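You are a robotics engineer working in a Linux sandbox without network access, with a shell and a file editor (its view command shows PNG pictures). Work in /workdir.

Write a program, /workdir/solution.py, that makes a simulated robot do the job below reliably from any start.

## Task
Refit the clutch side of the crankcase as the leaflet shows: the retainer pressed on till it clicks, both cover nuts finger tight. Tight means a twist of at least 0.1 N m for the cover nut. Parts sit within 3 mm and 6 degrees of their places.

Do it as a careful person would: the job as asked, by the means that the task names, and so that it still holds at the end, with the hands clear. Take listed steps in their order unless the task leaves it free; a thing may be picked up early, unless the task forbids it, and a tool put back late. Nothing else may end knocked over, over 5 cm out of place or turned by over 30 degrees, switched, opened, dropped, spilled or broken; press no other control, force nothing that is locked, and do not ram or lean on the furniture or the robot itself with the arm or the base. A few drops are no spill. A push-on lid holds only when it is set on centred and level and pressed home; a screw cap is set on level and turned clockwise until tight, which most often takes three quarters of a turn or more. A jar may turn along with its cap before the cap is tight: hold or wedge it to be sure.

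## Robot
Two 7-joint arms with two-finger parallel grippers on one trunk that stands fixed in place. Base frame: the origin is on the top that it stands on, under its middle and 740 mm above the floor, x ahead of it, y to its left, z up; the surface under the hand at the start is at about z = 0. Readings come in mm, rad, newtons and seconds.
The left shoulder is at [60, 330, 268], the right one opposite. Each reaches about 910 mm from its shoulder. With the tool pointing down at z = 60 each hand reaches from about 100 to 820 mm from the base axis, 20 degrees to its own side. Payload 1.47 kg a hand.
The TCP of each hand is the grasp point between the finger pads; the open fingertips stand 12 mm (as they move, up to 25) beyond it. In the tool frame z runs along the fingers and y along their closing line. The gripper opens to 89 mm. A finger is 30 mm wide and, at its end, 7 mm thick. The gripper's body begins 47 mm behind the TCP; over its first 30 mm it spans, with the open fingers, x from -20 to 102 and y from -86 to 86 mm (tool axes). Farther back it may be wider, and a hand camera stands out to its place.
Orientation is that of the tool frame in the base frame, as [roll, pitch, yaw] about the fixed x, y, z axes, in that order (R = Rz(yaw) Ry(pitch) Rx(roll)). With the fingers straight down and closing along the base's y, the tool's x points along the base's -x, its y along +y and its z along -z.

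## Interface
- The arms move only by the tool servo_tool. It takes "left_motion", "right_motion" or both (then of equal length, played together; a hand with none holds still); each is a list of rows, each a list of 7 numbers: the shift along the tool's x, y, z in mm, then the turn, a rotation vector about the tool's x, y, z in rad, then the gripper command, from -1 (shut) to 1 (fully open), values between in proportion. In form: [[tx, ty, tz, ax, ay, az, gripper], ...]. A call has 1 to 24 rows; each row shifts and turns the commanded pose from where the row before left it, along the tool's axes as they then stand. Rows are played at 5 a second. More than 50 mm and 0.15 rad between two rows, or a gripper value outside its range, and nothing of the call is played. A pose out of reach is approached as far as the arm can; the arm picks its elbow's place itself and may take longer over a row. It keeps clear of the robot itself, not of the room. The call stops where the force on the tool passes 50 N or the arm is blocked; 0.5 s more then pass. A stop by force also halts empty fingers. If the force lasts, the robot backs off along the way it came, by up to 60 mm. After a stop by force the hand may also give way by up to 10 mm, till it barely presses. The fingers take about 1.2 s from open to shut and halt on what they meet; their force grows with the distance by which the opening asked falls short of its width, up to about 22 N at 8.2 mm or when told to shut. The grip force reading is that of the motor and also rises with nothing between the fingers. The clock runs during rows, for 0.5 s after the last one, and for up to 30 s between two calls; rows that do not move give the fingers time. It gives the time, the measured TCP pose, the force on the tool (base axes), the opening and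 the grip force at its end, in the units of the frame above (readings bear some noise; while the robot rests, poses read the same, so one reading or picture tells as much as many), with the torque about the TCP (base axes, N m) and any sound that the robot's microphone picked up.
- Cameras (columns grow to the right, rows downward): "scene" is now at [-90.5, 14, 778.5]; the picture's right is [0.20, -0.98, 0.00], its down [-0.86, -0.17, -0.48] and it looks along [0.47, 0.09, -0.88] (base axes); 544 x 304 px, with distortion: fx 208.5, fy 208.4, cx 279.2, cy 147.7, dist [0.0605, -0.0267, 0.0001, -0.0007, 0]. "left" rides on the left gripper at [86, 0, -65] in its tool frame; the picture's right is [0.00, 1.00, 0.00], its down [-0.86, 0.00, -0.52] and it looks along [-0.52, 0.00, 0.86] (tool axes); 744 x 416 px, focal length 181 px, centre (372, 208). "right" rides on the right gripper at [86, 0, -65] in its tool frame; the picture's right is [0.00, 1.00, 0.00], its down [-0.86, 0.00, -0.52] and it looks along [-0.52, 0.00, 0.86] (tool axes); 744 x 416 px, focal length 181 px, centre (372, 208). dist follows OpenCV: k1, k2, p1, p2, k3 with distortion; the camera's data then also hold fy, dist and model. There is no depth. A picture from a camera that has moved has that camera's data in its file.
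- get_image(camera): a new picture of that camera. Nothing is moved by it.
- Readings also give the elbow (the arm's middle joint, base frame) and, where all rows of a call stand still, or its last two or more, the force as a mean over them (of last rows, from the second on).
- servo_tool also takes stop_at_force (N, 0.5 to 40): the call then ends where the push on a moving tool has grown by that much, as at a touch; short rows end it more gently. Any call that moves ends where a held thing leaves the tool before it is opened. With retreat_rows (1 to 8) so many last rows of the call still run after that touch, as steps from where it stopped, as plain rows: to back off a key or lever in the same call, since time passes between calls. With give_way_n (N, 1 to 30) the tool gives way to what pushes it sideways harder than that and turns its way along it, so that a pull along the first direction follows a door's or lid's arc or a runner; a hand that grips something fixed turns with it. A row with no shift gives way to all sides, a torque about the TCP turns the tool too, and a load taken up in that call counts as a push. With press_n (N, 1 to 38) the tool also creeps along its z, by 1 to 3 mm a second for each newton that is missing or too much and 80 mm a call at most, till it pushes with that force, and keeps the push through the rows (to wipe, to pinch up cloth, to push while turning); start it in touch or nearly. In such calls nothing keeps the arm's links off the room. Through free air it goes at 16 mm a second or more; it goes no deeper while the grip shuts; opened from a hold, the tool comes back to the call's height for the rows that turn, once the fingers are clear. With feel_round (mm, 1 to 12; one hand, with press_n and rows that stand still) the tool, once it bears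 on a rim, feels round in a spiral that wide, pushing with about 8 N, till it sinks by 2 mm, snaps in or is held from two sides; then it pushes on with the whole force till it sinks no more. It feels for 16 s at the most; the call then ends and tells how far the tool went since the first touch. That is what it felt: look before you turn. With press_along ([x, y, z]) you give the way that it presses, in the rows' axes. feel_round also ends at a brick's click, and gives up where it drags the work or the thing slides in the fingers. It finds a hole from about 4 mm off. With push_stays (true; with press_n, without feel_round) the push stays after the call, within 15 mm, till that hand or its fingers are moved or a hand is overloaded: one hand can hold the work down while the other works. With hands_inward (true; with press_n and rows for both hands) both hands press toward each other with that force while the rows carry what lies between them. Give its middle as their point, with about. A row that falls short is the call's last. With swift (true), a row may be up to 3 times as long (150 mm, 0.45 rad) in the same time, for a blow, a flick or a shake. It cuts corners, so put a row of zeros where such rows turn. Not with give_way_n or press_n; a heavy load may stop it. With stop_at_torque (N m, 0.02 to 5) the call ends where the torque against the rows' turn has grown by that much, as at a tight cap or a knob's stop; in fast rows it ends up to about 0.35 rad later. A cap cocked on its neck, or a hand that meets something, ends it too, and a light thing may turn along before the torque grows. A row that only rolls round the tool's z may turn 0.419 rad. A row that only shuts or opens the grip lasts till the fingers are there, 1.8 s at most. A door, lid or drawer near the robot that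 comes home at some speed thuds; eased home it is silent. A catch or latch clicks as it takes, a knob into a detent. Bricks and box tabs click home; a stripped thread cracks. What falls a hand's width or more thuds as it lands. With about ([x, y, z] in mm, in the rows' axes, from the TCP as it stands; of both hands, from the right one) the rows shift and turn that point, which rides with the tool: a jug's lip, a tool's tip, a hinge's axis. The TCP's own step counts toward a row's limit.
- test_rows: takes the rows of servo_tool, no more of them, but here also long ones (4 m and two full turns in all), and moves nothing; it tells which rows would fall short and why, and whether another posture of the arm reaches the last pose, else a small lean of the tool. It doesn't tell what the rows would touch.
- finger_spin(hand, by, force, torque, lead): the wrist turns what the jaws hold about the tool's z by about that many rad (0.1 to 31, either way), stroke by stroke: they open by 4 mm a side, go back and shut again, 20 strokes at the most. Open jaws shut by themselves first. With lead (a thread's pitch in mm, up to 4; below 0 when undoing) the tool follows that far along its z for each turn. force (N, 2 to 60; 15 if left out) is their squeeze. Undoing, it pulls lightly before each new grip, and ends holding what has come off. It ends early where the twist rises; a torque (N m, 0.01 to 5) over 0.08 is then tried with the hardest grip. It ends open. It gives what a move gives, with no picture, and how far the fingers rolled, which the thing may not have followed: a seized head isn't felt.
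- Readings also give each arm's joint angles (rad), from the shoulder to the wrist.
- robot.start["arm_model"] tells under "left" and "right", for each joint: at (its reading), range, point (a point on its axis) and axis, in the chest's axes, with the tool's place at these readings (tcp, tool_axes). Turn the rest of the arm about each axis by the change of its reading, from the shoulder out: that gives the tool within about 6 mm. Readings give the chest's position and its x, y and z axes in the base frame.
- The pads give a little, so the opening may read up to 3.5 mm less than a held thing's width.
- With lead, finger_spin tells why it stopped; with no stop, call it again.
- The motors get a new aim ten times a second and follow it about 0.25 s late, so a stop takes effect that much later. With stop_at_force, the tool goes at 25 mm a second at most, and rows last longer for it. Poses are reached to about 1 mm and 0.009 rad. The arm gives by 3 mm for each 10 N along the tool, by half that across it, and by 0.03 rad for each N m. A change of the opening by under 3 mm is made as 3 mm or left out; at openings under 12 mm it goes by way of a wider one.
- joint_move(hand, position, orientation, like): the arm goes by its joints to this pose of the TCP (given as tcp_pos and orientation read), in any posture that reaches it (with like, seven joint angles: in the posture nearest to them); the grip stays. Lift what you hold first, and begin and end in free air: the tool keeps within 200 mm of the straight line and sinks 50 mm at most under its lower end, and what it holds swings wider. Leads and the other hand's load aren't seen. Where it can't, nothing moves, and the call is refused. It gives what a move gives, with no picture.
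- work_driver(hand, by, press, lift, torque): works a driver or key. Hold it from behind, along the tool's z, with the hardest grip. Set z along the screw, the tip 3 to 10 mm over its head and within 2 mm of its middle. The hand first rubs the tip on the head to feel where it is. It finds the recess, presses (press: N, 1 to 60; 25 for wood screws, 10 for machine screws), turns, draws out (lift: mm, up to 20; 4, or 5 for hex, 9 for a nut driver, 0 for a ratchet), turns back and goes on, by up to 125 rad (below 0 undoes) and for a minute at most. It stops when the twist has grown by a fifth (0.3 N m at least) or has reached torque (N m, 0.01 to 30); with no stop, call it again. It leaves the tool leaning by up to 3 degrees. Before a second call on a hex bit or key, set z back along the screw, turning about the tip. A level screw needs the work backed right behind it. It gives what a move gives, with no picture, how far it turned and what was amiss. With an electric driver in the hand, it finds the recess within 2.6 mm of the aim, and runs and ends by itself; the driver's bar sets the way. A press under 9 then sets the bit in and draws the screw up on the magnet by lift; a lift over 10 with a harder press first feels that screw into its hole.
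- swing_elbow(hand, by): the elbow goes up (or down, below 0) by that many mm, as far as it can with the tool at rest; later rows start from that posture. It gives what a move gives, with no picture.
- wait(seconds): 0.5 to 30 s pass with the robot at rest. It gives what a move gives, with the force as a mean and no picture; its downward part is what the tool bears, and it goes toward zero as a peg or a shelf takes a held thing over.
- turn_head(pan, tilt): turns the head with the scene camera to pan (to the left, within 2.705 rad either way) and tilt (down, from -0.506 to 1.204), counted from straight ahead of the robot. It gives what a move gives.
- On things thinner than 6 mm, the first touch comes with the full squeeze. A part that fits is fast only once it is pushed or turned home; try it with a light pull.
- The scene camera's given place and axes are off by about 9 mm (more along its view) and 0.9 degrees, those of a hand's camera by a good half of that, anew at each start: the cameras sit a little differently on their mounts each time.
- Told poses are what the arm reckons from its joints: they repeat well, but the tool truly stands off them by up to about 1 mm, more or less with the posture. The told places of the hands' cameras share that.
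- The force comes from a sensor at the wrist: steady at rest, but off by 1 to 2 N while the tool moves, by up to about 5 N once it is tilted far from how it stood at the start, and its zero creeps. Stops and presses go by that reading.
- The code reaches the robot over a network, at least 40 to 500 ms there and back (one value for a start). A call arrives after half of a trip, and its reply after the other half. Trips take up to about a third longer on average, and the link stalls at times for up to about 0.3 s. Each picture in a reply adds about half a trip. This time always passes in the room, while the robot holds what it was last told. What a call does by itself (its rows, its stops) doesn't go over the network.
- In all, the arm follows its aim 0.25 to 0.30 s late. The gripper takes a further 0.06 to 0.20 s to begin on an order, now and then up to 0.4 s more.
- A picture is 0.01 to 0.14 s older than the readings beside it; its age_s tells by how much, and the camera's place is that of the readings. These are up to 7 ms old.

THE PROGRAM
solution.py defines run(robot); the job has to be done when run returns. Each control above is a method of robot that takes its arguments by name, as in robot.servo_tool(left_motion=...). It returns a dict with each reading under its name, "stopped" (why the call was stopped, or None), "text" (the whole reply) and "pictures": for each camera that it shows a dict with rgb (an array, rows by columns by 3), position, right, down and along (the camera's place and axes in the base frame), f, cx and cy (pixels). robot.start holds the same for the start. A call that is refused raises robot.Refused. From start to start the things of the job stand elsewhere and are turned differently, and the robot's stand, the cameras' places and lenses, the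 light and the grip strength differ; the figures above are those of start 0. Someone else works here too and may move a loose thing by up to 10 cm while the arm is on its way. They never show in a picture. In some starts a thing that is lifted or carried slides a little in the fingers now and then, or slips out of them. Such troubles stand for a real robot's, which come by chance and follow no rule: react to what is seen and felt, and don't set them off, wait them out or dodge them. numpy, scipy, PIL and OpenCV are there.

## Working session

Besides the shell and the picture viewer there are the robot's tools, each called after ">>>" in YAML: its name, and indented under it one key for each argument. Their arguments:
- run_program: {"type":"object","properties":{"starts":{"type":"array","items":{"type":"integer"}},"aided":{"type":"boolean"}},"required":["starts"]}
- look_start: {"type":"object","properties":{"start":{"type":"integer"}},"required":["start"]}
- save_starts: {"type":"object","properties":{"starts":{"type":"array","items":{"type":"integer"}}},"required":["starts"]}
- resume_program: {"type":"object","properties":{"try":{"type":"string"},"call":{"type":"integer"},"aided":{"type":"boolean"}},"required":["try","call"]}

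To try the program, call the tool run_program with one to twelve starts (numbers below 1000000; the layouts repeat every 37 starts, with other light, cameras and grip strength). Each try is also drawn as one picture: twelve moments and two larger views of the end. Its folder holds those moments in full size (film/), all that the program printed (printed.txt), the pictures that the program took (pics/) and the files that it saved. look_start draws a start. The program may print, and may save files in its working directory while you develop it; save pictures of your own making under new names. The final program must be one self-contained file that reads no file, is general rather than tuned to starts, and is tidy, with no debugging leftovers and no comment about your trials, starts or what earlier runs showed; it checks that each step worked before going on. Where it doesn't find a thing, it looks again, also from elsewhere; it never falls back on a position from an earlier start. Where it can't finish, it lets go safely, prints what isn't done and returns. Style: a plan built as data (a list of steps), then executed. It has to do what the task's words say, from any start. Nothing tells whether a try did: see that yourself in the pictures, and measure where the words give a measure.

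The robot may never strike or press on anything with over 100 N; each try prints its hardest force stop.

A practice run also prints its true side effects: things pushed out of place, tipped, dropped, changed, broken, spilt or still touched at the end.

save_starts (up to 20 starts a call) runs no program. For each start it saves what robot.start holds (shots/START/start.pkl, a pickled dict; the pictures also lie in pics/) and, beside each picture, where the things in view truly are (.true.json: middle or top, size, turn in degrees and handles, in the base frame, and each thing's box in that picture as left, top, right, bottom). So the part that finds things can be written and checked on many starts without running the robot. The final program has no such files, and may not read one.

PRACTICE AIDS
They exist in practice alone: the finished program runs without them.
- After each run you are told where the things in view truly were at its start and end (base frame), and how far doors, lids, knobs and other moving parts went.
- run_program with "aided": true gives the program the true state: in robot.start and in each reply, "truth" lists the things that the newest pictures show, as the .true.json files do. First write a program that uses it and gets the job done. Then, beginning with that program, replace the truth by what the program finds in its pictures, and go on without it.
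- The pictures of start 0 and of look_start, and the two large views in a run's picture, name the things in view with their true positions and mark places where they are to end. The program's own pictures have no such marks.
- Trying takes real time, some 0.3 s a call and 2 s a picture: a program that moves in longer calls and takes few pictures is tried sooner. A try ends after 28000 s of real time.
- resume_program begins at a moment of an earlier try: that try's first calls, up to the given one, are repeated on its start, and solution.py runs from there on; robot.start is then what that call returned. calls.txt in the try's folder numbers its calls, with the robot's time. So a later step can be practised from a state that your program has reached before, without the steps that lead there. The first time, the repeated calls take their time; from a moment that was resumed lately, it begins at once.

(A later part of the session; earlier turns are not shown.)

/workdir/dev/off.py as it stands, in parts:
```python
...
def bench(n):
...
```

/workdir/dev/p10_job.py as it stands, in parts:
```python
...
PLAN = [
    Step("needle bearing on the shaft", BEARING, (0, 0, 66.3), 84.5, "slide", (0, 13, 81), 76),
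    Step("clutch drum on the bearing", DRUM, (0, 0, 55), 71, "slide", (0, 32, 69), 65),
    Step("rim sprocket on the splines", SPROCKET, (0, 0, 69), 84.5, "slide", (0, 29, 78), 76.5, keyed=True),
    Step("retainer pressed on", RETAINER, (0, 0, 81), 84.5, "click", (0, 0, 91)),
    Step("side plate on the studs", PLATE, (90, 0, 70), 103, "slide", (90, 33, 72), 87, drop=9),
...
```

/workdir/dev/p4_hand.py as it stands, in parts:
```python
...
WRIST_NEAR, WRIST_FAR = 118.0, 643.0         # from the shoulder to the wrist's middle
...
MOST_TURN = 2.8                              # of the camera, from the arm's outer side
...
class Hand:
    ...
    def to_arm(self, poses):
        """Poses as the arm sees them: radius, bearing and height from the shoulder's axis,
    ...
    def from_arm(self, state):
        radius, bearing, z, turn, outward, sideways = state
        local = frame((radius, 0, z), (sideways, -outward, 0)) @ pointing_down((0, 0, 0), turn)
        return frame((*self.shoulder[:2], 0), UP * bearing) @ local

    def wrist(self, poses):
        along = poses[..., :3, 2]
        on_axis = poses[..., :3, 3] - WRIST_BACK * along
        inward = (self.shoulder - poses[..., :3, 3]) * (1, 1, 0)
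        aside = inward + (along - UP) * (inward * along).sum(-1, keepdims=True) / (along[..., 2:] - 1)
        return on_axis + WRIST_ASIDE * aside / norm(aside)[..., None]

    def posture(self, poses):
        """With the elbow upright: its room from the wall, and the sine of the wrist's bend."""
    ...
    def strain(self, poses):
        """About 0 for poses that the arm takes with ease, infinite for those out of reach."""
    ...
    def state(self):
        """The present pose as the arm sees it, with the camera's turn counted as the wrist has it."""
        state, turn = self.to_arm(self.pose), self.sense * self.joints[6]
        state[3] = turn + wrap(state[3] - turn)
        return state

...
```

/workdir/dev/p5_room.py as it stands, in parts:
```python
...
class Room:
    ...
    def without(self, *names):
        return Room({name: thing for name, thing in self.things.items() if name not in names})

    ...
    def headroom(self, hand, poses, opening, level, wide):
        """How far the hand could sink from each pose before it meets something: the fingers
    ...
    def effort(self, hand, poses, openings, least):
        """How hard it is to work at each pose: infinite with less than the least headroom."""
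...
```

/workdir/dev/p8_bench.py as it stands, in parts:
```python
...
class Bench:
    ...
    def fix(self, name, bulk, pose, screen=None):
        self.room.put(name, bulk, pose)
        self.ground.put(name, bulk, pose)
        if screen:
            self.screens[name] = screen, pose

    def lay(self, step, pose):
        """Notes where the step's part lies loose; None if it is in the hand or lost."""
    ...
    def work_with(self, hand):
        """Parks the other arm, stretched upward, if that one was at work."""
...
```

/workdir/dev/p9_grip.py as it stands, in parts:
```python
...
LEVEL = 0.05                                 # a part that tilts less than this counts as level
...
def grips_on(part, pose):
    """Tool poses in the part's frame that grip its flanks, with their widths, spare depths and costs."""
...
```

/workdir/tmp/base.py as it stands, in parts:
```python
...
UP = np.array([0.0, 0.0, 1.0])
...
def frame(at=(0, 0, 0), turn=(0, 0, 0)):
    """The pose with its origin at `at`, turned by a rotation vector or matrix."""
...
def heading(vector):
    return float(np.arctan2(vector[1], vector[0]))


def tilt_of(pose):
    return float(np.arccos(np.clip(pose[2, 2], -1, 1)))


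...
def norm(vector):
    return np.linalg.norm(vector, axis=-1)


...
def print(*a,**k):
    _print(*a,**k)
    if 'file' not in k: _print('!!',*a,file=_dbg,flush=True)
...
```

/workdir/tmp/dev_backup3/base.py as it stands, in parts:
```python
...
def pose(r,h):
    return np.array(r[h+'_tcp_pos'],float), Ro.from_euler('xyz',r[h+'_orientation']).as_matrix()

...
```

```bash
cd /workdir/dev; cat p10_job.py
```

```text
from p9_grip import *
#---
# ---------------------------------------------------------------- the job

@dataclass(eq=False)
class Step:
    name: str
    part: Part
    seat: tuple                              # where the part's foot belongs, on the crankcase
    entry: float                             # the foot's height where it meets the shaft or stud
    finish: str                              # "slide", "click" or "screw"
    feeler: tuple                            # where (x), how far open and how high the fingers feel it
    engaged: float = 0.0                     # a height of the foot below which nothing can catch it
    drop: float = 0.0                        # how far above its seat it may be let go
    keyed: bool = False                      # whether it has to be turned like the part before it


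PLAN = [
    Step("needle bearing on the shaft", BEARING, (0, 0, 66.3), 84.5, "slide", (0, 13, 81), 76),
    Step("clutch drum on the bearing", DRUM, (0, 0, 55), 71, "slide", (0, 32, 69), 65),
    Step("rim sprocket on the splines", SPROCKET, (0, 0, 69), 84.5, "slide", (0, 29, 78), 76.5, keyed=True),
    Step("retainer pressed on", RETAINER, (0, 0, 81), 84.5, "click", (0, 0, 91)),
    Step("side plate on the studs", PLATE, (90, 0, 70), 103, "slide", (90, 33, 72), 87, drop=9),
    Step("cover on the studs", COVER, (0, 0, 72), 103, "slide", (90, 24, 95), 84),
    Step("first cover nut tight", NUT, (STUDS[0], 0, 95), 103, "screw", (STUDS[0], 9, 107)),
    Step("second cover nut tight", NUT, (STUDS[1], 0, 95), 103, "screw", (STUDS[1], 9, 107)),
]
MOST_TRIES = 8
THREAD_PITCH = 1.25
TWISTS = (0.15,) * 4 + (0.125,) * 4          # N m; the lesser is for a grip that slips at the greater


def step_before(step):
    return PLAN[PLAN.index(step) - 1] if step is not PLAN[0] else None


class Fitter:
    def __init__(self, robot, bench):
        self.robot, self.bench, self.room = robot, bench, bench.room
        self.fitted = {}                     # by step: the pose of its part
        self.failed = []                     # tool poses at which a grip came to nothing
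        self.doubted = None                  # a step whose part may have been disturbed since
        self.rejected = None                 # a step whose part has failed its check
        self.stuck = None                    # a step whose part has withstood a pull

    @property
    def hand(self):
        return self.bench.hand

    # ------------------------------------------------------------ picking up and setting down

    def seats(self, step):
        """All poses at which the step's part is at home."""
        case, period = self.bench.case, step.part.period
        if step.part is NUT or not period:
            period = np.pi / 12
        turn = heading(self.fitted[step_before(step)][:, 0]) - heading(case[:, 0]) if step.keyed else 0
        return np.array([case @ frame(step.seat, UP * (turn + yaw)) for yaw in np.arange(0, 6.28, period)])

    def seat_efforts(self, step, grips):
        """For each grip and each seat, how hard it is to set the part there."""
        tools = (self.seats(step)[None] @ grips[:, None]).reshape(-1, 4, 4)
        efforts = self.room.without(step).effort(self.hand, tools, [step.part.width + 9], -step.drop - 1)
        return efforts.reshape(len(grips), -1)

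    def can_reach(self, tool, above, opening=None):
        route = self.room.route(self.hand, shifted(tool, above * UP), opening)
        return route is not None and self.hand.can_follow(route + [tool])

    def choose_grip(self, step, pose, direct):
        """The best grip that the arm can get to, if there is any."""
        hand, room, part = self.hand, self.room.without(step), step.part
        grips, widths, spares, costs = grips_on(part, pose)
        tools = pose @ grips
        direct = direct & (widths == part.width) & (part.oblong or (tilt_of(pose) < LEVEL) & (grips[:, 2, 2] < -0.999))
        costs += hand.strain(tools)
        for failed in self.failed:
            costs += 1.5 * (norm(tools[:, :3, 3] - failed[:3, 3]) < 25) * (tools[:, :3, 1] @ failed[:3, 1]) ** 8
        order = np.argsort(costs + DETOUR * ~direct)[:np.isfinite(costs).sum()]
        least = -3 if self.lies_flat(part, pose) else 1.2
        for first in range(0, len(order), 1200):
            batch = order[first:first + 1200]
            efforts = np.full((len(batch), 2), np.inf)
            for width in np.unique(widths[batch]):
                same = widths[batch] == width
                for narrow in (0, 1):
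                    openings = width + 2, width + JAW_PLAY / (1 + narrow)
                    efforts[same, narrow] = room.effort(hand, tools[batch[same]], openings, least) + narrow
            total, later = costs[batch] + efforts.min(1), np.full(len(batch), np.inf)
            hopeful = [k for k in np.argsort(total) if direct[batch[k]] and np.isfinite(total[k])][:300]
            if hopeful:
                later[hopeful] = self.seat_efforts(step, grips[batch[hopeful]]).min(1)
            total += np.where(np.isfinite(later), later, DETOUR + later.min(initial=DETOUR))
            for k in unlike(tools[batch], total, 10):
                best = batch[k]
                opening = widths[best] + JAW_PLAY / (1 + efforts[k].argmin())
                if self.can_reach(tools[best], 35, opening):
                    log("  grip", "cost %.2f" % total[k], "lean %.2f" % Load(part, inverse(grips[best]), 0).lean(), "tool", self.bench.say(tools[best]), "held", inverse(grips[best])[:3, 3], "open", opening, "later %.1f" % later[k])  #dbg
                    return Grip(inverse(grips[best]), widths[best], opening, spares[best], later[k] < np.inf)
        return None

    def fetch(self, step, pose):
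        """Has the other hand bring a part into the open, if it can get at it."""
        bench, grip = self.bench, None
        if norm((pose[:3, 3] - bench.helper.shoulder)[:2]) < 760:
            bench.work_with(bench.helper)
            if grip := self.choose_grip(step, pose, False):
                self.take_hold(step, pose, [], grip)
                self.lift_off(step)
                self.set_down(step)
            bench.work_with(bench.worker)
        return grip is not None

    def drag_out(self, step, pose):
        """Drags a cornered part under the shut fingertips to where it can be gripped."""
        hand, room, part = self.hand, self.room.without(step), step.part
        corners = carry(pose, part.corners)
        height = np.percentile(corners[:, 2], 50 if part is PLATE else 85)
        tools, costs = touches_on(np.r_[carry(pose, part.middle)[:2], height])
        costs += room.effort(hand, tools, [0], 0)
        tools, costs = tools[np.argsort(costs)[:300]], np.sort(costs)[:300]
        for pull in pulls_for(part, pose, room, hand):
            middle = carry(pose, part.middle) + pull
            end = part.resting(np.r_[middle[:2], room.height(middle)], UP * heading(pose[:, 0]))
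            sunk = UP * (end[2, 3] - corners[:, 2].min())
            efforts = sum(room.effort(hand, shifted(tools, by), [0], 0) for by in (pull / 2, pull + sunk / 2))
            if not np.isfinite(costs + efforts).any() or not self.choose_grip(step, end, False):
                continue
            for k in unlike(tools, costs + efforts, 4):
                if self.can_reach(tools[k], 30, 0):
                    log("  drag", self.bench.say(tools[k]), pull @ self.bench.case[:3, :3])  #dbg
                    self.room.travel(hand, shifted(tools[k], 30 * UP), 0, rest=4)
                    hand.sink(shifted(tools[k], -8 * UP), 2.5)
                    self.press(4, shifted(hand.pose, pull), stop_at_force=15)
                    hand.rise(30, step=8)
                    self.bench.lay(step, end)
                    return True
        return False

    def lies_flat(self, part, pose):
        """Whether it is the thin plate with no room for the fingertips under its edge."""
        corners = carry(pose, part.corners)
        return part is PLATE and (corners[:, 2] - self.bench.ground.height(corners)).min() < 3

    def seen_again(self, part, pose, shots):
        """The pose of a resting part, corrected by a new picture, and its likeness there.
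        The helper, whose camera is not calibrated, goes by what the other camera saw."""
        if self.hand is self.bench.helper:
            return pose, 1.0
        shot = self.hand.look()
        if tilt_of(pose) < LEVEL:
            seen = refine(part.shape, pose, [shot], (2, 2, 0, 0, 0, 0.05 * bool(part.period)))
        else:
            seen = refine(part.shape, pose, shots + [shot], (2, 2, 2, 0.05, 0.05, 0.05))
        log("  again", seen[:3, 3] - pose[:3, 3], round(likeness(part, seen, [shot]), 2))  #dbg
        return seen, likeness(part, seen, [shot])

    def take_hold(self, step, pose, shots, grip):
        hand, bench, part = self.hand, self.bench, step.part
        self.room.travel(hand, shifted(pose @ inverse(grip.held), 35 * UP), grip.opening, rest=2)
        pose, score = self.seen_again(part, pose, shots)
        if score < 0.5 * SURE:
            raise Mishap("it is no longer where it was")
        tool, flat = pose @ inverse(grip.held), self.lies_flat(part, pose)
        self.failed.append(tool)
        if not (hand.sink(shifted(tool, 22 * UP), 4, 5) and hand.sink(shifted(tool, 8 * UP), 4, 5) and hand.sink(tool)):
            log("  touched", hand.pose[2, 3] - tool[2, 3], hand.force, "spare", grip.spare)  #dbg
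            hand.rise(max(tip_reach(grip.width) - tip_reach(grip.opening), 0) + 0.4)
            if hand.pose[2, 3] - tool[2, 3] > grip.spare + 1 + 4 * flat:
                raise Mishap("something is in the fingers' way")
        if flat:
            self.press(3)
            hand.asked = 0
            self.press(3)
        hand.set_opening(0)
        log("  shut", hand.opening, hand.pose[:3, 3] - tool[:3, 3], hand.force)  #dbg
        if not part.width - 3.5 < hand.opening < grip.width + 3.5:
            hand.set_opening(grip.opening)
            raise Mishap("the fingers missed it")
        self.failed.pop()
        across = hand.pose[:3, 1]
        pose = shifted(pose, across * ((hand.pose @ grip.held - pose)[:3, 3] @ across))
        pose = self.seen_again(part, pose, shots)[0]
        hand.load = Load(part, inverse(hand.pose) @ pose, min(hand.opening, part.width))
        log("  held", hand.load.held[:3, 3])  #dbg
        bench.lay(step, None)

    def lift_off(self, step):
        pose = self.hand.pose @ self.hand.load.held
        if not self.hand.rise(25, step=5, stop_at_force=15):
            self.bench.lay(step, pose)
            self.let_go()
            self.stuck = step
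            raise Mishap("it does not come free")

    def set_down(self, step):
        """Sets the held part down level, on a bare spot where it is easy to grip."""
        hand, room, view, load = self.hand, self.room, self.bench.view, self.hand.load
        case = self.bench.case
        bare = ndimage.binary_closing(view.green, np.ones((3, 3))) & (room.height(view.points) == 0)
        clear = ndimage.distance_transform_edt(bare) * CELL
        spots = view.points[::14, ::14][clear[::14, ::14] > 30]
        shoulder = self.bench.worker.shoulder
        out = (spots - shoulder)[:, :2]
        tools, costs = [], []
        for yaw in np.arange(12) * np.pi / 6:
            tool = pointing_down((0, 0, 0), yaw, load.lean())
            part = load.part.resting(np.zeros(3), (tool @ load.held)[:3, :3])
            tools.append(shifted(np.tile(part @ inverse(load.held), (len(spots), 1, 1)), spots))
            cells = (spots[:, None] + carry(part, load.part.hull) - view.points[0, 0]) @ case[:3, :2] / CELL
            gap = ndimage.map_coordinates(clear, np.moveaxis(cells, -1, 0), order=0).min(1)
            turn = wrap(heading(part[:, 0]) - np.arctan2(out[:, 1], out[:, 0])
                        - heading(case[:, 0]) + heading(case[:3, 3] - shoulder))
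            costs.append(np.maximum(45 - gap, 0) / 10 + 9 * (gap < 4) + np.abs(norm(out) - 420) / 200
                         + norm(spots - hand.pose[:3, 3]) / 400 + norm(spots - case[:3, 3]) / 300
                         + load.part.oblong * np.abs(turn))
        tools = np.concatenate(tools)
        costs = np.concatenate(costs) + room.effort(hand, shifted(tools, 20 * UP), [FULL_OPENING], 0)
        for k in unlike(tools, costs, 15):
            if self.can_reach(tools[k], 25):
                break
        else:
            raise Mishap("there is no place to set it down")
        room.travel(hand, shifted(tools[k], 25 * UP))
        hand.sink(shifted(tools[k], -4 * UP), 2.5)
        log("  set down", self.bench.say(hand.pose @ load.held), hand.reply["stopped"])  #dbg
        self.bench.lay(step, hand.pose @ load.held)
        self.let_go(JAW_PLAY)

    def let_go(self, play=9.0):
        self.hand.load = None
        self.hand.set_opening(self.hand.opening + play)
        self.hand.rise(30, step=8)

    # ------------------------------------------------------------ fitting

    def foot(self):
        return (self.hand.pose @ self.hand.load.held)[2, 3]

    def lower(self, height, aim=None):
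        """Lowers the held part, in line with a tool pose, until it touches or its foot is this high."""
        aim = self.hand.pose if aim is None else aim
        self.hand.sink(shifted(aim, UP * (height - (aim @ self.hand.load.held)[2, 3])))
        log("  lowered", self.bench.say(self.hand.pose @ self.hand.load.held), bool(self.hand.reply["stopped"]))  #dbg

    def press(self, force, end=None, **options):
        """Presses straight down, perhaps on the way to another pose. Tells whether something clicked."""
        way = [] if end is None else [self.hand.pose] * 2 + straight(self.hand.pose, end, 4)
        self.hand.play(way, rest=3, press_n=force, press_along=[float(x) for x in -self.hand.pose[2, :3]], **options)
        log("  press", force, options, self.bench.say(self.hand.pose @ (self.hand.load.held if self.hand.load else np.eye(4))), self.hand.reply["stopped"], [x for x in self.hand.reply["text"].split("\n") if "heard" in x or "went" in x])  #dbg
        return "snap" in self.hand.reply["text"] or "click" in self.hand.reply["text"]

    def line_up(self, step):
        """Brings the held part right over its seat. Gives the tool's pose for the seat."""
        hand, load, part = self.hand, self.hand.load, step.part
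        above, grip, seats = step.entry - step.seat[2] + 10, inverse(load.held), self.seats(step)
        for k in unlike(seats, self.seat_efforts(step, grip[None])[0], 8):
            if self.can_reach(seats[k] @ grip, above):
                break
        else:
            raise Mishap("the seat is out of reach with this grip")
        self.room.travel(hand, shifted(seats[k] @ grip, above * UP), rest=2)
        shot = hand.look()
        carried = hand.pose @ load.held
        spread = (2, 2, 1, 0.02, 0.02, 0.05) if part.oblong else (2, 2, 0, 0, 0, 0.05 * bool(part.period))
        seen = refine(part.shape, carried, [shot], spread)
        case = refine(CASE, self.bench.case, [shot], (1, 1, 0, 0, 0, 0.003))
        log("  hover", "slid", (inverse(hand.pose) @ seen - load.held)[:3, 3], np.degrees(rotvec(seen @ inverse(carried))), round(likeness(part, seen, [shot]), 2), "case", (case - self.bench.case)[:3, 3], round(agreement(CASE, case, [shot])[0], 2), "open", hand.opening)  #dbg
        if norm(seen[:3, 3] - carried[:3, 3]) > 2.5 and not part.oblong or likeness(part, seen, [shot]) < 0.12:
            raise Mishap("it has shifted in the fingers")
        load.held = inverse(hand.pose) @ seen
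        aim = case @ inverse(self.bench.case) @ seats[k] @ inverse(load.held)
        hand.sink(shifted(aim, (above - 7) * UP), 4, 5)
        return aim

    def slide(self, step, aim):
        """Lowers the part over its shaft or studs, and feels for the way in where it catches."""
        self.lower(step.seat[2] - 1, aim)
        for force, width, height in ((8, 3, step.seat[2] + step.drop + 3), (10, 4, step.engaged), (12, 5, step.engaged)):
            if self.foot() > height:
                self.press(force, feel_round=width)
                self.lower(step.seat[2] - 1)
        if self.foot() > step.engaged:
            raise Mishap("it does not go on")
        self.let_go()

    def click(self, step, aim):
        self.lower(step.seat[2], aim)
        if not (self.press(16) or self.press(18, feel_round=3) or self.press(22, feel_round=4)):
            raise Mishap("no click was heard")
        self.let_go()

    def spin(self, way, **options):
        """Turns the nut in the fingers, clockwise if way is 1. Gives the reason if it ended early."""
        hand = self.hand
        hand.note(self.robot.finger_spin(hand=hand.name, by=31 * way, force=20, lead=THREAD_PITCH * way, **options))
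        log("  spin", options, self.bench.say(hand.pose), hand.reply["stopped"], [x for x in hand.reply["text"].split("\n") if "rolled" in x or "heard" in x], hand.opening, hand.joints[6])  #dbg
        return hand.reply["stopped"]

    def screw(self, step, aim):
        """Runs the nut down until it has withstood the twist twice in a row."""
        self.lower(step.entry - 2, aim)
        self.hand.load, proofs = None, 0
        for twist in TWISTS:
            reason = self.spin(1, torque=TWISTS[-1] if proofs else twist)
            proofs = proofs + 1 if reason and "torque asked for" in reason else 0
            if proofs == 2 or reason and not proofs:
                break
        self.let_go(6)
        if not proofs:
            raise Mishap("it did not come tight")

    def unscrew(self, step):
        hand, load = self.hand, self.hand.load
        self.bench.lay(step, hand.pose @ load.held)
        hand.load = None
        for _ in range(5):
            if self.spin(-1) or hand.opening < NUT.width + 3:
                break
        if abs(hand.opening - NUT.width) > 3:
            self.let_go(6)
            raise Mishap("it does not come off the stud")
        hand.load = load
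        self.bench.lay(step, None)

    def check(self, step):
        """Looks at the fitted part and feels how high it stands."""
        hand, bench, part = self.hand, self.bench, step.part
        x, opening, top = step.feeler
        seat = self.seats(step)[0]
        self.fitted.pop(step, None)
        bench.lay(step, seat)
        yaws = heading(bench.case[:, 0]) + np.arange(0, 6.28, np.pi if part.oblong else np.pi / 6)
        tools = np.array([pointing_down(carry(bench.case, (x, 0, top + tip_reach(opening))), yaw) for yaw in yaws])
        tool = tools[np.argmin(hand.strain(tools) + norm(tools[:, :3, 0] - hand.pose[:3, 0]) / 4)]
        self.room.travel(hand, shifted(tool, UP * (112 - top)), 60, rest=2)
        shot = hand.look()
        pose = refine(part.shape, spun(part, seat, [shot]), [shot], (1, 1, 0, 0, 0, 0.05))
        score = likeness(part, pose, [shot])
        hand.set_opening(opening)
        if hand.sink(shifted(tool, 5 * UP), 4, 5):
            hand.sink(shifted(tool, -4 * UP), 1)
        proud = hand.pose[2, 3] - tool[2, 3]
        log("  check", bench.say(pose), round(score, 2), "proud %.1f" % proud, hand.opening)  #dbg
        hand.rise(115 - top, step=10)
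        if score < 0.12 or not -3 < proud < 2 or bench.is_bare_pad(part, pose, [shot]):
            self.rejected = step
            raise Mishap(f"the {part.name} does not sit right")
        self.fitted[step] = frame(seat[:3, 3], pose[:3, :3])
        bench.lay(step, None)
        bench.fix(step, part.shape, self.fitted[step], part.shape)

    def is_home(self, step, pose):
        """Whether a part that was found on the crankcase needs no more than a check."""
        seats = self.seats(step)
        near = norm(seats[0, :3, 3] - pose[:3, 3]) < 3 and np.abs(seats - pose)[:, :3, :3].max((1, 2)).min() < 0.14
        return near and (step.finish == "slide" or step.finish == "click" and self.stuck is step)

    def pick_up(self, step, trust):
        """Takes a part for the step, setting it down and gripping it anew until it is held squarely.
        With `trust`, a part that is found at home or on its stud stays there. Tells whether it was lifted."""
        for _ in range(6):
            pose, shots = self.bench.locate(step)
            off_seat = norm((pose[:3, 3] - carry(self.bench.case, step.seat))[:2])
            at_seat = pose[2, 3] > 50 and off_seat < 15 + step.part.size[1] / 2
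            on_stud = step.finish == "screw" and at_seat and off_seat < 3 and tilt_of(pose) < 0.25
            if tilt_of(pose) < LEVEL or on_stud:
                pose = frame(pose[:3, 3], UP * heading(pose[:, 0]))
            if trust and self.is_home(step, pose):
                return False
            if self.doubted and not at_seat:
                doubted, self.doubted = self.doubted, None
                self.check(doubted)
                continue
            grip = self.choose_grip(step, pose, on_stud or not at_seat)
            if grip is None or sum(norm(tool[:3, 3] - pose[:3, 3]) < 60 for tool in self.failed) > 2:
                self.failed.clear()
                if not at_seat and (self.fetch(step, pose) or self.drag_out(step, pose)):
                    continue
            if grip is None:
                raise Mishap("no grip on it is in reach")
            self.take_hold(step, pose, shots, grip)
            if on_stud and trust and grip.direct:
                return False
            if on_stud:
                self.unscrew(step)
            self.lift_off(step)
            if grip.direct:
                return True
            self.set_down(step)
        raise Mishap("it could not be gripped squarely")

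    def fit(self, step):
        self.bench.work_with(self.bench.worker)
        if self.hand.wound_up():
            self.regroup()
        lifted = self.pick_up(step, trust=self.rejected is not step)
        if self.hand.load:
            self.rejected = None
            aim = self.line_up(step) if lifted else self.hand.pose
            self.doubted = step_before(step)
            self.bench.loose[step] = self.seats(step)[0]
            getattr(self, step.finish)(step, aim)
        self.check(step)
        self.doubted = None

    def regroup(self):
        self.room.regroup(self.hand, heading(self.bench.case[:3, 3] - self.hand.shoulder))

    def free_hand(self, step, afresh):
        """After a mishap: sets down what is still held, or notes where it fell, and backs off.
        With `afresh`, the arm goes back to its plainest posture."""
        hand = self.hand
        for ease in (lambda: self.lift_off(step), self.regroup, self.regroup):
            if hand.load and hand.holds() and not self.attempt(step, ease):
                self.attempt(step, lambda: self.set_down(step))
        if hand.load and not hand.holds():
            pose = hand.pose @ hand.load.held
            middle = carry(pose, step.part.middle)
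            self.bench.lay(step, step.part.resting(np.r_[middle[:2], self.bench.ground.height(middle)], pose[:3, :3]))
            hand.load = None
        elif hand.load:
            load, hand.load = hand.load, None
            hand.sink(shifted(hand.pose, -hand.pose[2, 3] * UP), 2.5)
            self.bench.lay(step, hand.pose @ load.held)
            self.let_go()
        hand.rise(30, step=10)
        if afresh:
            self.attempt(step, self.regroup)

    def attempt(self, step, action):
        """Carries out an action for the step. Gives the trouble that ended it, if there was any."""
        try:
            action()
        except (Mishap, self.robot.Refused) as trouble:
            print(f"{step.name}: {trouble}")
            return trouble
        return None


def unlike(poses, costs, most):
    """The indices of the cheapest poses, passing over those that are much like an earlier one."""
    costs = costs.copy()
    for _ in range(most):
        if not np.isfinite(costs).any():
            return
        k = costs.argmin()
        yield k
        gaps = np.abs(poses - poses[k])
        costs[(gaps[:, :3, :3].max((1, 2)) < 0.2) & (gaps[:, :3, 3].max(1) < 80)] = np.inf


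def run(robot):
    bench = Bench(robot)
    try:
        bench.get_to_know(robot, PLAN)
    except (Mishap, robot.Refused) as trouble:
        print(f"Nothing is fitted: {trouble}")
        return
    fitter, tries = Fitter(robot, bench), dict.fromkeys(PLAN, 0)
    while waiting := [step for step in PLAN if step not in fitter.fitted]:
        step = waiting[0]
        if tries[step] >= MOST_TRIES:
            break
        tries[step] += 1
        log("STEP", step.name, round(fitter.hand.reply["time"]))  #dbg
        if trouble := fitter.attempt(step, lambda: fitter.fit(step)):
            fitter.attempt(step, lambda: fitter.free_hand(step, afresh=tries[step] > 1))
            tries[step] += 3 * isinstance(trouble, Lost)
    bench.hand.rise(100)
    log("END", round(fitter.hand.reply["time"]), "mem", __import__("resource").getrusage(0).ru_maxrss // 1024, "cpu", round(__import__("time").process_time()))  #dbg
    print("Not done: " + "; ".join(step.name for step in waiting) if waiting else "All is fitted and checked.")
```

```bash
cd /workdir/dev; cat off.py t_plan.py p2_shapes.py p6_look.py
```

```text
"""offline bench for planning tests"""
import builtins,sys;sys.path.insert(0,'/workdir/dev')
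builtins.log=lambda *a:print(*a) if VERB[0] else None
VERB=[True]
from data import *
from p10_job import *
import time
F={**pickle.load(open('../tmp/fitsa.pkl','rb')),**pickle.load(open('../tmp/fitsb.pkl','rb'))}
BY=dict(bearing=BEARING,drum=DRUM,sprocket=SPROCKET,retainer=RETAINER,plate=PLATE,cover=COVER,nut=NUT)
class Rob:
    Refused=KeyError
    def __init__(s,n): s.start=pickle.load(open('/workdir/shots/%d/start.pkl'%n,'rb'))
    def test_rows(s,**k): return dict(text='every row is in reach')
def bench(n):
    m=layout(n);r=Rob(n);b=Bench(r);h=b.hand=b.worker=[x for x in b.hands if x.name==m['hand'].name][0];b.helper=[x for x in b.hands if x is not h][0]
    b.case,h.eye=F[n,'cal'];m['hand'].eye=h.eye
    b.helper.wall=h.wall=find_wall(b.case,[Shot(x,r.start['pictures'][x.name],89) for x in b.hands]);b.room.put('wall',WALL,h.wall)
    sh=m['survey'];h.grey=m['hand'].grey=grey_tint(b.case,sh[:3]);b.green=bench_tint(b.case,sh[:3])
    b.fix('case',crankcase_bulk(),b.case,CASE);b.room.put('leaflet',leaflet_bulk(),m['leaf'])
    h.screens['leaflet']=PAGE_EDGES,m['leaf']@ON_STAND;h.screens['pole']=POLE,np.eye(4)
    for e in b.hands:
        foot=frame(e.shoulder*(1,1,0));b.room.put(e.name,ARM_FOOT,foot);h.screens[e.name]=ARM_FOOT,foot
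    for x in m['shots']: x.screens=list(h.screens.values())
    b.view=TopView(b.case,b.ground,b.green,sh)
    for k,o in enumerate(b.view.boards()): b.fix(('board',k),Shape(1).block(o,0,10),np.eye(4))
    steps=list(PLAN)
    for k,(nm,t,ss) in enumerate(m['parts']):
        st=[s for s in steps if s.part is BY[nm]]
        if not st: continue
        steps.remove(st[0])
        if (n,k) in F: b.lay(st[0],F[n,k])
    h.pose=pointing_down(carry(b.case,(0,0,170)),heading(b.case[:3,3]-h.shoulder))
    return b,Fitter(r,b),m
"""offline: a grip for each part of each layout, and a route to its seat"""
from off import *
VERB[0]=False
def put(h,pose):
    h.pose=pose;h.joints[6]=h.sense*h.to_arm(pose)[3]
class Stop(Exception): pass
for n in map(int,sys.argv[1:]):
    b,f,m=bench(n);h=b.hand;out=[];t=time.time()
    def stop(*a,**k): raise Stop
    b.room.travel=stop
    for st in PLAN:
        if st in b.loose:
            pose=b.loose[st]
            if tilt_of(pose)<LEVEL: pose=frame(pose[:3,3],UP*heading(pose[:,0]))
            b.lay(st,None);h.load=None;h.opening=89
            put(h,pointing_down(carry(b.case,(0,0,170)),heading(b.case[:3,3]-h.shoulder)))
            g=f.choose_grip(st,pose,True);ok=''
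            if g is None:
                VERB[0]=True
                try: f.drag_out(st,pose);ok='FAIL'
                except Stop: ok='drag'
                VERB[0]=False;b.lay(st,None)
                out.append('%s:%s'%(st.part.name.split()[-1][:2],ok))
            else:
                tool=pose@inverse(g.held)
                if g.direct:
                    put(h,shifted(tool,25*UP));h.load=Load(st.part,g.held,g.width);h.opening=g.width
                    e=f.seat_efforts(st,inverse(g.held)[None])[0];seat=f.seats(st)[e.argmin()]@inverse(g.held)
                    ok='' if f.can_reach(seat,st.entry-st.seat[2]+10) else 'NOROUTE'
                    if e.min()>1.6: ok+='e%.1f'%e.min()
                out.append('%s:%s%s'%(st.part.name.split()[-1][:2],'D' if g.direct else 'l%.2f'%Load(st.part,g.held,1).lean(),ok))
        f.fitted[st]=b.case@frame(st.seat);b.fix(st,st.part.shape,f.fitted[st],st.part.shape)
    print(n,' '.join(out),'%.0fs'%(time.time()-t),flush=True)
from p1_geom import *
#---
# Shades of an edge: the outline's inside is DARK or LIGHT against its outside. Twice that
# marks an edge that shows only against the background, not against its own side face.
DARK, LIGHT = 1, -1
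STUDS = (70.0, 110.0)
BASE_PLATE = mirrored([(180, 70), (-90, 70)])
DECK = mirrored([(145, 36), (36.5, 55.7), (-43, 55.7), (-65.8, 30.8)])
PAD = mirrored([(137.9, 23.6), (48.4, 30.5)])
LEDGE = mirrored([(-49.9, 28.9), (-64.2, 28.9)])
SLOT = rectangle(57.2, 94.9, 12.1, 15.3)
BOLTS = [(x, y) for x in (-78, 168) for y in (-58, 58)]
COVER_OUTLINE = np.array([(135, -20.1), (135, 20.1), (25.2, 44.2), (-63.1, 50.2),
                          (-63.1, -23.9), (-37.1, -48), (15, -48)])
SIDE_PLATE = mirrored([(44.9, 20), (-43, 28)])
PAGE, PAGE_LEAN = rectangle(-210, 210, 0, 297), np.radians(60)


def crankcase():
    """Origin on the bench under the crankshaft, x toward the studs."""
    shape = Shape(3.5)
    shape.block(BASE_PLATE, 1, 7).outline(BASE_PLATE, 7, 2 * DARK, 2).outline(BASE_PLATE, 1, DARK, 2)
    shape.block(DECK, 7, 50.7).outline(DECK, 50.7, 2 * LIGHT, 10)
    shape.block(PAD, 51, 69.3).outline(PAD, 69.3, gap=6)
    shape.block(LEDGE, 51, 70.8).outline(LEDGE, 70.8, gap=2)
    shape.outline(SLOT, 70.1, DARK, 0.5)
    for at in BOLTS:
        shape.circle(8.1, 9.2, at, LIGHT, 14)
    for at in ((-45, -42), (-45, 44), (42, -44), (42, 45)):
        shape.circle(3.3, 54.8, at, DARK, 12)
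    for start in np.arange(3) * 2 * np.pi / 3:
        shape.circle(26.8, 63.2, dark=DARK, count=14, arc=(start + 0.25, start + 1.84))
        shape.circle(16.7, 63.6, dark=DARK, count=7, arc=(start + 0.4, start + 1.7))
    shape.rod(26.7, 51, 63.2, flanks=False).rod(5.9, 66, 79).rod(3.8, 79, 84.2, flanks=False)
    for x in STUDS:
        shape.rod(3.6, 72, 84, (x, 0)).rod(3.9, 87, 102.5, (x, 0))
    return shape


def crankcase_bulk():
    """All of the crankcase that a finger could meet."""
    shape = Shape(1).block(BASE_PLATE, 0, 8).block((DECK - (40, 0)) * (1.01, 1.04) + (40, 0), 8, 52)
    shape.block(PAD, 52, 70).block(LEDGE, 52, 72).block(rectangle(79, 104, -61, -40), 15, 43)
    for at in BOLTS:
        shape.rod(8, 8, 14, at, False)
    for x in STUDS:
        shape.rod(4, 70, 103, (x, 0), False)
    return shape.rod(27, 52, 63, flanks=False).rod(12, 52, 66, flanks=False).rod(6, 66, 85, flanks=False)


def leaflet_bulk():
    """Origin under the middle of the page's lower edge, y toward the back."""
    shape = Shape(1)
    for front in np.arange(0, 150, 6.0):
        shape.block(rectangle(-211, 211, front - 2, 195), 0, min(8 + (front + 6) * np.tan(PAGE_LEAN), 266))
    return shape


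def needle_bearing():
    shape = Shape(1.4).rod(7.6, 0, 13.9)
    return shape.circle(7.85, 13.8, dark=LIGHT).circle(6.1, 13.8, dark=DARK).circle(7.8, 0).circle(5.95, 0)


def clutch_drum():
    shape = Shape(2.0).rod(29.9, 0, 13.8).circle(28.9, 13.8).circle(29.9, 0, dark=DARK)
    shape.rod(10.3, 13.8, 25, flanks=False).circle(8.2, 25, dark=DARK, count=30)
    for angle in np.arange(6) * np.pi / 3:
        spline = carry(frame(turn=UP * angle), [(10.9, -0.8, 0), (12.7, -0.8, 0), (12.7, 0.8, 0), (10.9, 0.8, 0)])
        shape.circle(10.4, 25, dark=LIGHT, count=4, arc=(angle + 0.25, angle + 0.8))
        for a, b in zip(spline[:-1, :2], spline[1:, :2]):
            shape.line(a, b, 25, LIGHT)
    return shape


def rim_sprocket():
    shape = Shape(1.6).rod(18, 0, 8.8, solid=False).circle(18, 8.3, dark=2 * DARK).circle(18, 1, dark=DARK)
    for angle in np.arange(6) * np.pi / 3:
        turn = frame(turn=UP * angle)[:2, :2].T
        bore = np.array([(13.3, -2.9), (13.3, 2.9), (11.7, 2.6), (8.1, 8.8), (9.2, 10.1)]) @ turn
        shape.block(np.array([(13.3, -2.9), (17.6, -3.8), (17.6, 3.8), (13.3, 2.9)]) @ turn, 0, 8.5)
        shape.block(np.array([(11.7, 2.6), (17.6, 3.8), (15.6, 9), (12.1, 13.3), (8.1, 8.8)]) @ turn, 0, 8.5)
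        for a, b in zip(bore, bore[1:]):
            shape.line(b, a, 8.5, 2 * DARK).line(b, a, 0.2, DARK)
    return shape


def retainer():
    shape = Shape(1.6).rod(12.5, 0, 1.2, flanks=False).circle(12.5, 1.2).circle(4.2, 0, count=20)
    return shape.rod(7.4, 1.2, 9.6).circle(7.1, 9.6).circle(7.5, 1.2)


def side_plate():
    shape = Shape(2.5).block(SIDE_PLATE, 0, 2).outline(SIDE_PLATE, 2, gap=5)
    return shape.circle(4.2, 2, (-20, 0), count=14).circle(4.2, 2, (20, 0), count=14)


def sprocket_cover():
    """Origin under the middle of the boss."""
    shape = Shape(3.5).block(COVER_OUTLINE, 0, 22.5).outline(COVER_OUTLINE, 22.5, gap=5).outline(COVER_OUTLINE, 0, gap=5)
    shape.rod(25.1, 22.5, 33.4, flanks=False).circle(25.1, 33.4).circle(17.8, 34.6, dark=DARK)
    for x in STUDS:
        shape.circle(4.25, 22.5, (x, 0), DARK, 14)
    return shape


def cover_nut():
    head = polygon(7.1, 6, phase=np.pi / 6)
    shape = Shape(1.2).rod(8.3, 0, 1.2, flanks=False).circle(8.3, 1.2, dark=LIGHT)
    for corner in head:
        shape.post(corner, 3, 10)
    shape.block(head, 1.2, 11.8).outline(head, 11.8, LIGHT, 0.6)
    return shape.circle(3.85, 11.8, dark=DARK).circle(3.85, 0).circle(8.3, 0, count=20)
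from p5_room import *
#---
# ---------------------------------------------------------------- where to look from

def camera_at(place, yaw, lean):
    tool = pointing_down((0, 0, 0), yaw, lean)
    return shifted(tool, place - (tool @ MOUNT)[:3, 3])


def look_from(hand, room, poses, costs):
    """A picture from the cheapest of the poses to which the arm can follow the route."""
    opening = None if hand.load else FULL_OPENING
    for k in np.argsort(costs)[:12]:
        if np.isfinite(costs[k]) and hand.can_follow(room.route(hand, poses[k], opening)):
            room.travel(hand, poses[k], opening, rest=2)
            return hand.look()
    return None


def overview(hand, room, spot, height):
    """A picture from high over a spot, or from as near to that as the arm comes."""
    out = (spot - hand.shoulder) * (1, 1, 0)
    choices = np.array([(by, lean) for by in np.arange(-240, 321, 40) for lean in (0.3, 0, -0.25)])
    poses = np.array([camera_at(spot + by * out / norm(out) + UP * height, heading(out), lean) for by, lean in choices])
    poses[:, 2, 3] += room.lift_for(hand, poses, FULL_OPENING)
    costs = np.abs(choices[:, 0]) / 120 - choices[:, 1] + 2 * hand.strain(poses)
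    return look_from(hand, room, poses, np.where(hand.to_arm(poses)[:, 0] > 130, costs, np.inf))


def close_up(hand, room, target, earlier=(), height=115.0):
    """A near picture of a point, from another side than the earlier ones."""
    bearing = heading(target - hand.shoulder)
    poses = np.array([camera_at(target + (back * np.cos(yaw), back * np.sin(yaw), height), yaw, lean)
                      for yaw in bearing + np.radians(np.arange(-140, 141, 20))
                      for lean in (0, 0.3, 0.6, -0.3) for back in (-50, -15, 30, 75, 120, 170)])
    opening = hand.opening if hand.load else FULL_OPENING
    poses[:, 2, 3] += room.lift_for(hand, poses, opening)
    cameras = poses @ MOUNT
    rays = target - cameras[:, :3, 3]
    below = np.arctan2((rays * cameras[:, :3, 1]).sum(1), (rays * cameras[:, :3, 2]).sum(1))
    sight = target - np.linspace(0.1, 1, 40)[:, None] * rays[:, None]
    cost = (norm(rays) / 60 + hand.strain(poses) + 3 * (room.gap(sight, 1) < 0)
            + norm(poses[:, :3, 3] - hand.pose[:3, 3]) / 900 + norm(poses[:, :3, 0] - hand.pose[:3, 0]) / 8)
    cost[(below < -0.62) | (below > (0.0 if hand.load else 0.45))] = np.inf
    for shot in earlier:
        seen = target - shot.camera[:3, 3]
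        cost += 7 * np.maximum(0.7 - norm(rays / norm(rays)[:, None] - seen / norm(seen)), 0)
    return look_from(hand, room, poses, cost)
```

```bash
cd /workdir/dev; export OMP_NUM_THREADS=1; cat > t_h2.py <<'EOF'
from off import *
np.set_printoptions(precision=2,suppress=True,linewidth=200)
for L,k in ((17,4),(13,4),(34,3),(34,7),(29,6),(27,6)):
    b,f,m=bench(L);step=PLAN[k];pose=b.loose[step]
    if tilt_of(pose)<LEVEL: pose=frame(pose[:3,3],UP*heading(pose[:,0]))
    for st in PLAN[:k]: b.lay(st,None);b.fix(st,st.part.shape,b.case@frame(st.seat),st.part.shape)
    b.room.travel=lambda *a,**k:None
    h=b.helper;h.pose=h.from_arm([230,h.first_bearing,620,h.state()[3],0,0])
    b.work_with(h)
    print(L,step.name,pose[:3,3],'r worker',norm((pose[:3,3]-b.worker.shoulder)[:2]),'r helper',norm((pose[:3,3]-h.shoulder)[:2]),'worker',b.worker.name,b.worker.shoulder,'case',b.case[:3,3],heading(b.case[:,0]))
    grips,widths,spares,costs=grips_on(step.part,pose);tools=pose@grips
    span=norm(h.wrist(tools)-h.shoulder);turn=np.abs(h.to_arm(tools)[:,3]);room,bend=h.posture(tools)
    print('   n',len(tools),'span',(span<WRIST_FAR).sum(),span.min().round(),'turn',(turn<MOST_TURN).sum(),'room',(room>5).sum(),room.max().round(),'bend',(bend>0.12).sum(),'all',np.isfinite(h.strain(tools)).sum())
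    ok=np.isfinite(h.strain(tools));t=tools[ok];w=widths[ok][0] if ok.any() else 0
    if ok.any():
        r=b.room.without(step)
        for names in ((),(b.worker.name,),('pole',),('wall',),('case',),(b.worker.name,'pole')):
            rr=r.without(*names)
            print('     without',names,np.isfinite(rr.effort(h,t[:3000],[w+2,w+7],1.2)).sum())
EOF
python t_h2.py
```

```text
17 side plate on the studs [171.36 270.93  21.96] r worker 126.05996398714578 r helper 610.947681229883 worker left [ 60.1 330.2 268. ] case [465.6  388.81   0.  ] -2.3600350452143837
   n 1484 span 1121 414.0 turn 1484 room 1484 349.0 bend 1151 all 788
     without () 282
     without ('left',) 564
     without ('pole',) 282
     without ('wall',) 282
     without ('case',) 282
     without ('left', 'pole') 642
13 side plate on the studs [178.33 265.29  22.02] r worker 135.02509065530197 r helper 606.9279318304731 worker left [ 59.83 330.01 267.8 ] case [464.82 390.21   0.  ] -2.356132954746852
   n 1484 span 1143 410.0 turn 1484 room 1484 342.0 bend 1151 all 810
     without () 620
     without ('left',) 620
     without ('pole',) 658
     without ('wall',) 620
     without ('case',) 620
     without ('left', 'pole') 658
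34 retainer pressed on [182.59 289.59   6.85] r worker 129.20063644681673 r helper 631.5249051767022 worker left [ 59.9 330.1 268.1] case [253.96 305.01   0.  ] -1.5681201616052722
   n 4170 span 3781 514.0 turn 4170 room 4170 633.0 bend 4170 all 3781
     without () 0
     without ('left',) 31
     without ('pole',) 0
     without ('wall',) 0
     without ('case',) 55
     without ('left', 'pole') 101
34 second cover nut tight [208.58 156.61   8.  ] r worker 228.48684060079552 r helper 508.71902907595575 worker left [ 59.9 330.1 268.1] case [253.96 305.01   0.  ] -1.5681201616052722
   n 4590 span 4410 296.0 turn 4590 room 4590 624.0 bend 3710 all 3530
     without () 0
     without ('left',) 0
     without ('pole',) 0
     without ('wall',) 0
     without ('case',) 186
     without ('left', 'pole') 0
29 first cover nut tight [ 40.16 153.62  -0.61] r worker 177.60032070886083 r helper 483.91313186403465 worker left [ 59.93 330.11 268.  ] case [465.29 389.68   0.  ] -2.356119443925047
   n 4590 span 4495 268.0 turn 3825 room 4590 416.0 bend 3644 all 3074
     without () 171
     without ('left',) 171
     without ('pole',) 644
     without ('wall',) 171
     without ('case',) 171
     without ('left', 'pole') 687
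27 first cover nut tight [339.65 351.04   7.94] r worker 280.60315003842527 r helper 736.2238024993926 worker left [ 59.83 330.01 267.9 ] case [465.63 389.43   0.  ] -2.360796474713611
   n 4590 span 1400 518.0 turn 4590 room 4590 339.0 bend 4230 all 1040
     without () 0
     without ('left',) 0
     without ('pole',) 0
     without ('wall',) 0
     without ('case',) 34
     without ('left', 'pole') 0
```

```bash
cd /workdir/dev; export OMP_NUM_THREADS=1; python t_h.py 2>&1 | cut -c1-200 | uniq -c
```

```text
      1 17 side plate on the studs [171.36 270.93  21.96] 126.05996398714578
      1    travel left [230.   1. 620.   0.   0.  -0.]
      1 13 side plate on the studs [178.33 265.29  22.02] 135.02509065530197
      1    travel left [230.   1. 620.   0.   0.  -0.]
      1 34 retainer pressed on [182.59 289.59   6.85] 129.20063644681673
      1    travel left [230.   1. 620.   0.   0.  -0.]
      1 34 second cover nut tight [208.58 156.61   8.  ] 228.48684060079552
      1    travel left [230.   1. 620.   0.   0.  -0.]
      1 34 first cover nut tight [ 62.85 225.52  -0.06] 104.62207468480518
      1    travel left [230.   1. 620.   0.   0.  -0.]
      1   grip cost 13.26 lean -0.30 tool [  88.4 -183.    30.2] tilt 162.8 yaw 41.3 held [-3.05 -0.   32.67] open 27.0 later inf
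      1     [546.11   1.55  30.25  -2.4    0.22   0.2 ]
      1 29 first cover nut tight [ 40.16 153.62  -0.61] 177.60032070886083
      1    travel left [230.   1. 620.   0.   0.  -0.]
      1   grip cost 10.82 lean -0.30 tool [ 460.7 -130.7   30.2] tilt 162.8 yaw 156.1 held [ 1.95  0.   31.67] open 27.0 later inf
      1     [486.37   1.6   30.22  -1.23  -0.1    0.28]
      1 29 second cover nut tight [ 63.31 228.73  -0.21] 101.43594618782684
      1    travel left [230.   1. 620.   0.   0.  -0.]
      1 27 first cover nut tight [339.65 351.04   7.94] 280.60315003842527
      1    travel left [230.   1. 620.   0.   0.  -0.]
```

```bash
cd /workdir/dev; export OMP_NUM_THREADS=1; cat > t_h2.py <<'EOF'
from off import *
np.set_printoptions(precision=2,suppress=True,linewidth=200)
for L,k in ((17,4),(13,4),(34,3),(29,7),(34,6)):
    b,f,m=bench(L);step=PLAN[k];pose=b.loose[step]
    if tilt_of(pose)<LEVEL: pose=frame(pose[:3,3],UP*heading(pose[:,0]))
    for st in PLAN[:k]: b.lay(st,None);b.fix(st,st.part.shape,b.case@frame(st.seat),st.part.shape)
    b.room.travel=lambda *a,**k:None
    h=b.helper;h.pose=h.from_arm([230,h.first_bearing,620,h.state()[3],0,0])
    b.work_with(h)
    print(L,step.name,pose[:3,3],heading(pose[:,0]),'r worker',norm((pose[:3,3]-b.worker.shoulder)[:2]),'r helper',norm((pose[:3,3]-h.shoulder)[:2]))
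    grips,widths,spares,costs=grips_on(step.part,pose);tools=pose@grips
    r=b.room.without(step);w=step.part.width
    e=r.effort(h,tools,[w+2,w+7],1.2);ok=np.isfinite(e)
    for lv in ((1,1),(2,2),(2,3),(3,4)):
        g=r.headroom(h,tools[ok],w+7,*lv) if ok.any() else np.zeros(0)
        c=(costs+e)[ok][g>-400]
        print('    ',lv,ok.sum(),(g>-400).sum(),c.min() if len(c) else None, h.to_arm(tools[ok][g>-400][c.argmin()]) if len(c) else None)
    print('   others',[(s.name[:8],b.loose[s][:3,3].round()) for s in b.loose if norm(b.loose[s][:3,3]-pose[:3,3])<150])
EOF
python t_h2.py; ls ../tries | tail -12; ls ../shots/34/pics
```

```text
17 side plate on the studs [171.36 270.93  21.96] -2.389612999996356 r worker 126.05996398714578 r helper 610.947681229883
     (1, 1) 282 282 1.5049871466336775 [616.84   1.38  38.07  -0.63  -0.36   0.26]
     (2, 2) 282 168 1.5049871466336775 [616.84   1.38  38.07  -0.63  -0.36   0.26]
     (2, 3) 282 76 1.5049871466336775 [616.84   1.38  38.07  -0.63  -0.36   0.26]
     (3, 4) 282 8 3.850142293272657 [621.54   1.38  38.6   -0.62  -0.37   0.26]
   others [('side pla', array([171., 271.,  22.]))]
13 side plate on the studs [178.33 265.29  22.02] -2.3936629470966304 r worker 135.02509065530197 r helper 606.9279318304731
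     (1, 1) 620 620 0.45483436158633933 [609.08   1.37  40.61  -0.62  -0.12   0.09]
     (2, 2) 620 416 0.45483436158633933 [609.08   1.37  40.61  -0.62  -0.12   0.09]
     (2, 3) 620 250 0.45483436158633933 [609.08   1.37  40.61  -0.62  -0.12   0.09]
     (3, 4) 620 90 1.4363049438354518 [612.86   1.37  38.14  -0.62  -0.37   0.26]
   others [('side pla', array([178., 265.,  22.]))]
34 retainer pressed on [182.59 289.59   6.85] 0.10858147386296682 r worker 129.20063644681673 r helper 631.5249051767022
     (1, 1) 0 0 None None
     (2, 2) 0 0 None None
     (2, 3) 0 0 None None
     (3, 4) 0 0 None None
   others [('retainer', array([183., 290.,   7.])), ('first co', array([ 63., 226.,  -0.])), ('second c', array([209., 157.,   8.]))]
29 second cover nut tight [ 63.31 228.73  -0.21] 0.9033988528924128 r worker 101.43594618782684 r helper 558.6297109018382
     (1, 1) 22 22 3.997789369798153 [554.64   1.56  31.41  -2.22   0.27   0.36]
     (2, 2) 22 19 3.997789369798153 [554.64   1.56  31.41  -2.22   0.27   0.36]
     (2, 3) 22 15 3.997789369798153 [554.64   1.56  31.41  -2.22   0.27   0.36]
     (3, 4) 22 5 4.807432566466797 [555.27   1.56  32.15  -2.22   0.36   0.48]
   others [('second c', array([ 63., 229.,  -0.]))]
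34 first cover nut tight [ 62.85 225.52  -0.06] 0.7230177135873572 r worker 104.62207468480518 r helper 555.4273596913964
     (1, 1) 45 45 3.01305114695051 [549.86   1.56  30.77  -2.4    0.22   0.2 ]
     (2, 2) 45 31 3.01305114695051 [549.86   1.56  30.77  -2.4    0.22   0.2 ]
     (2, 3) 45 20 3.01305114695051 [549.86   1.56  30.77  -2.4    0.22   0.2 ]
     (3, 4) 45 13 4.009915795008791 [550.89   1.56  30.65  -2.41   0.33   0.3 ]
   others [('first co', array([ 63., 226.,  -0.]))]
000_left.json
000_left.png
000_left.true.json
000_right.json
000_right.png
000_right.true.json
000_scene.json
000_scene.png
000_scene.true.jsonls: cannot access '../tries': No such file or directory
```

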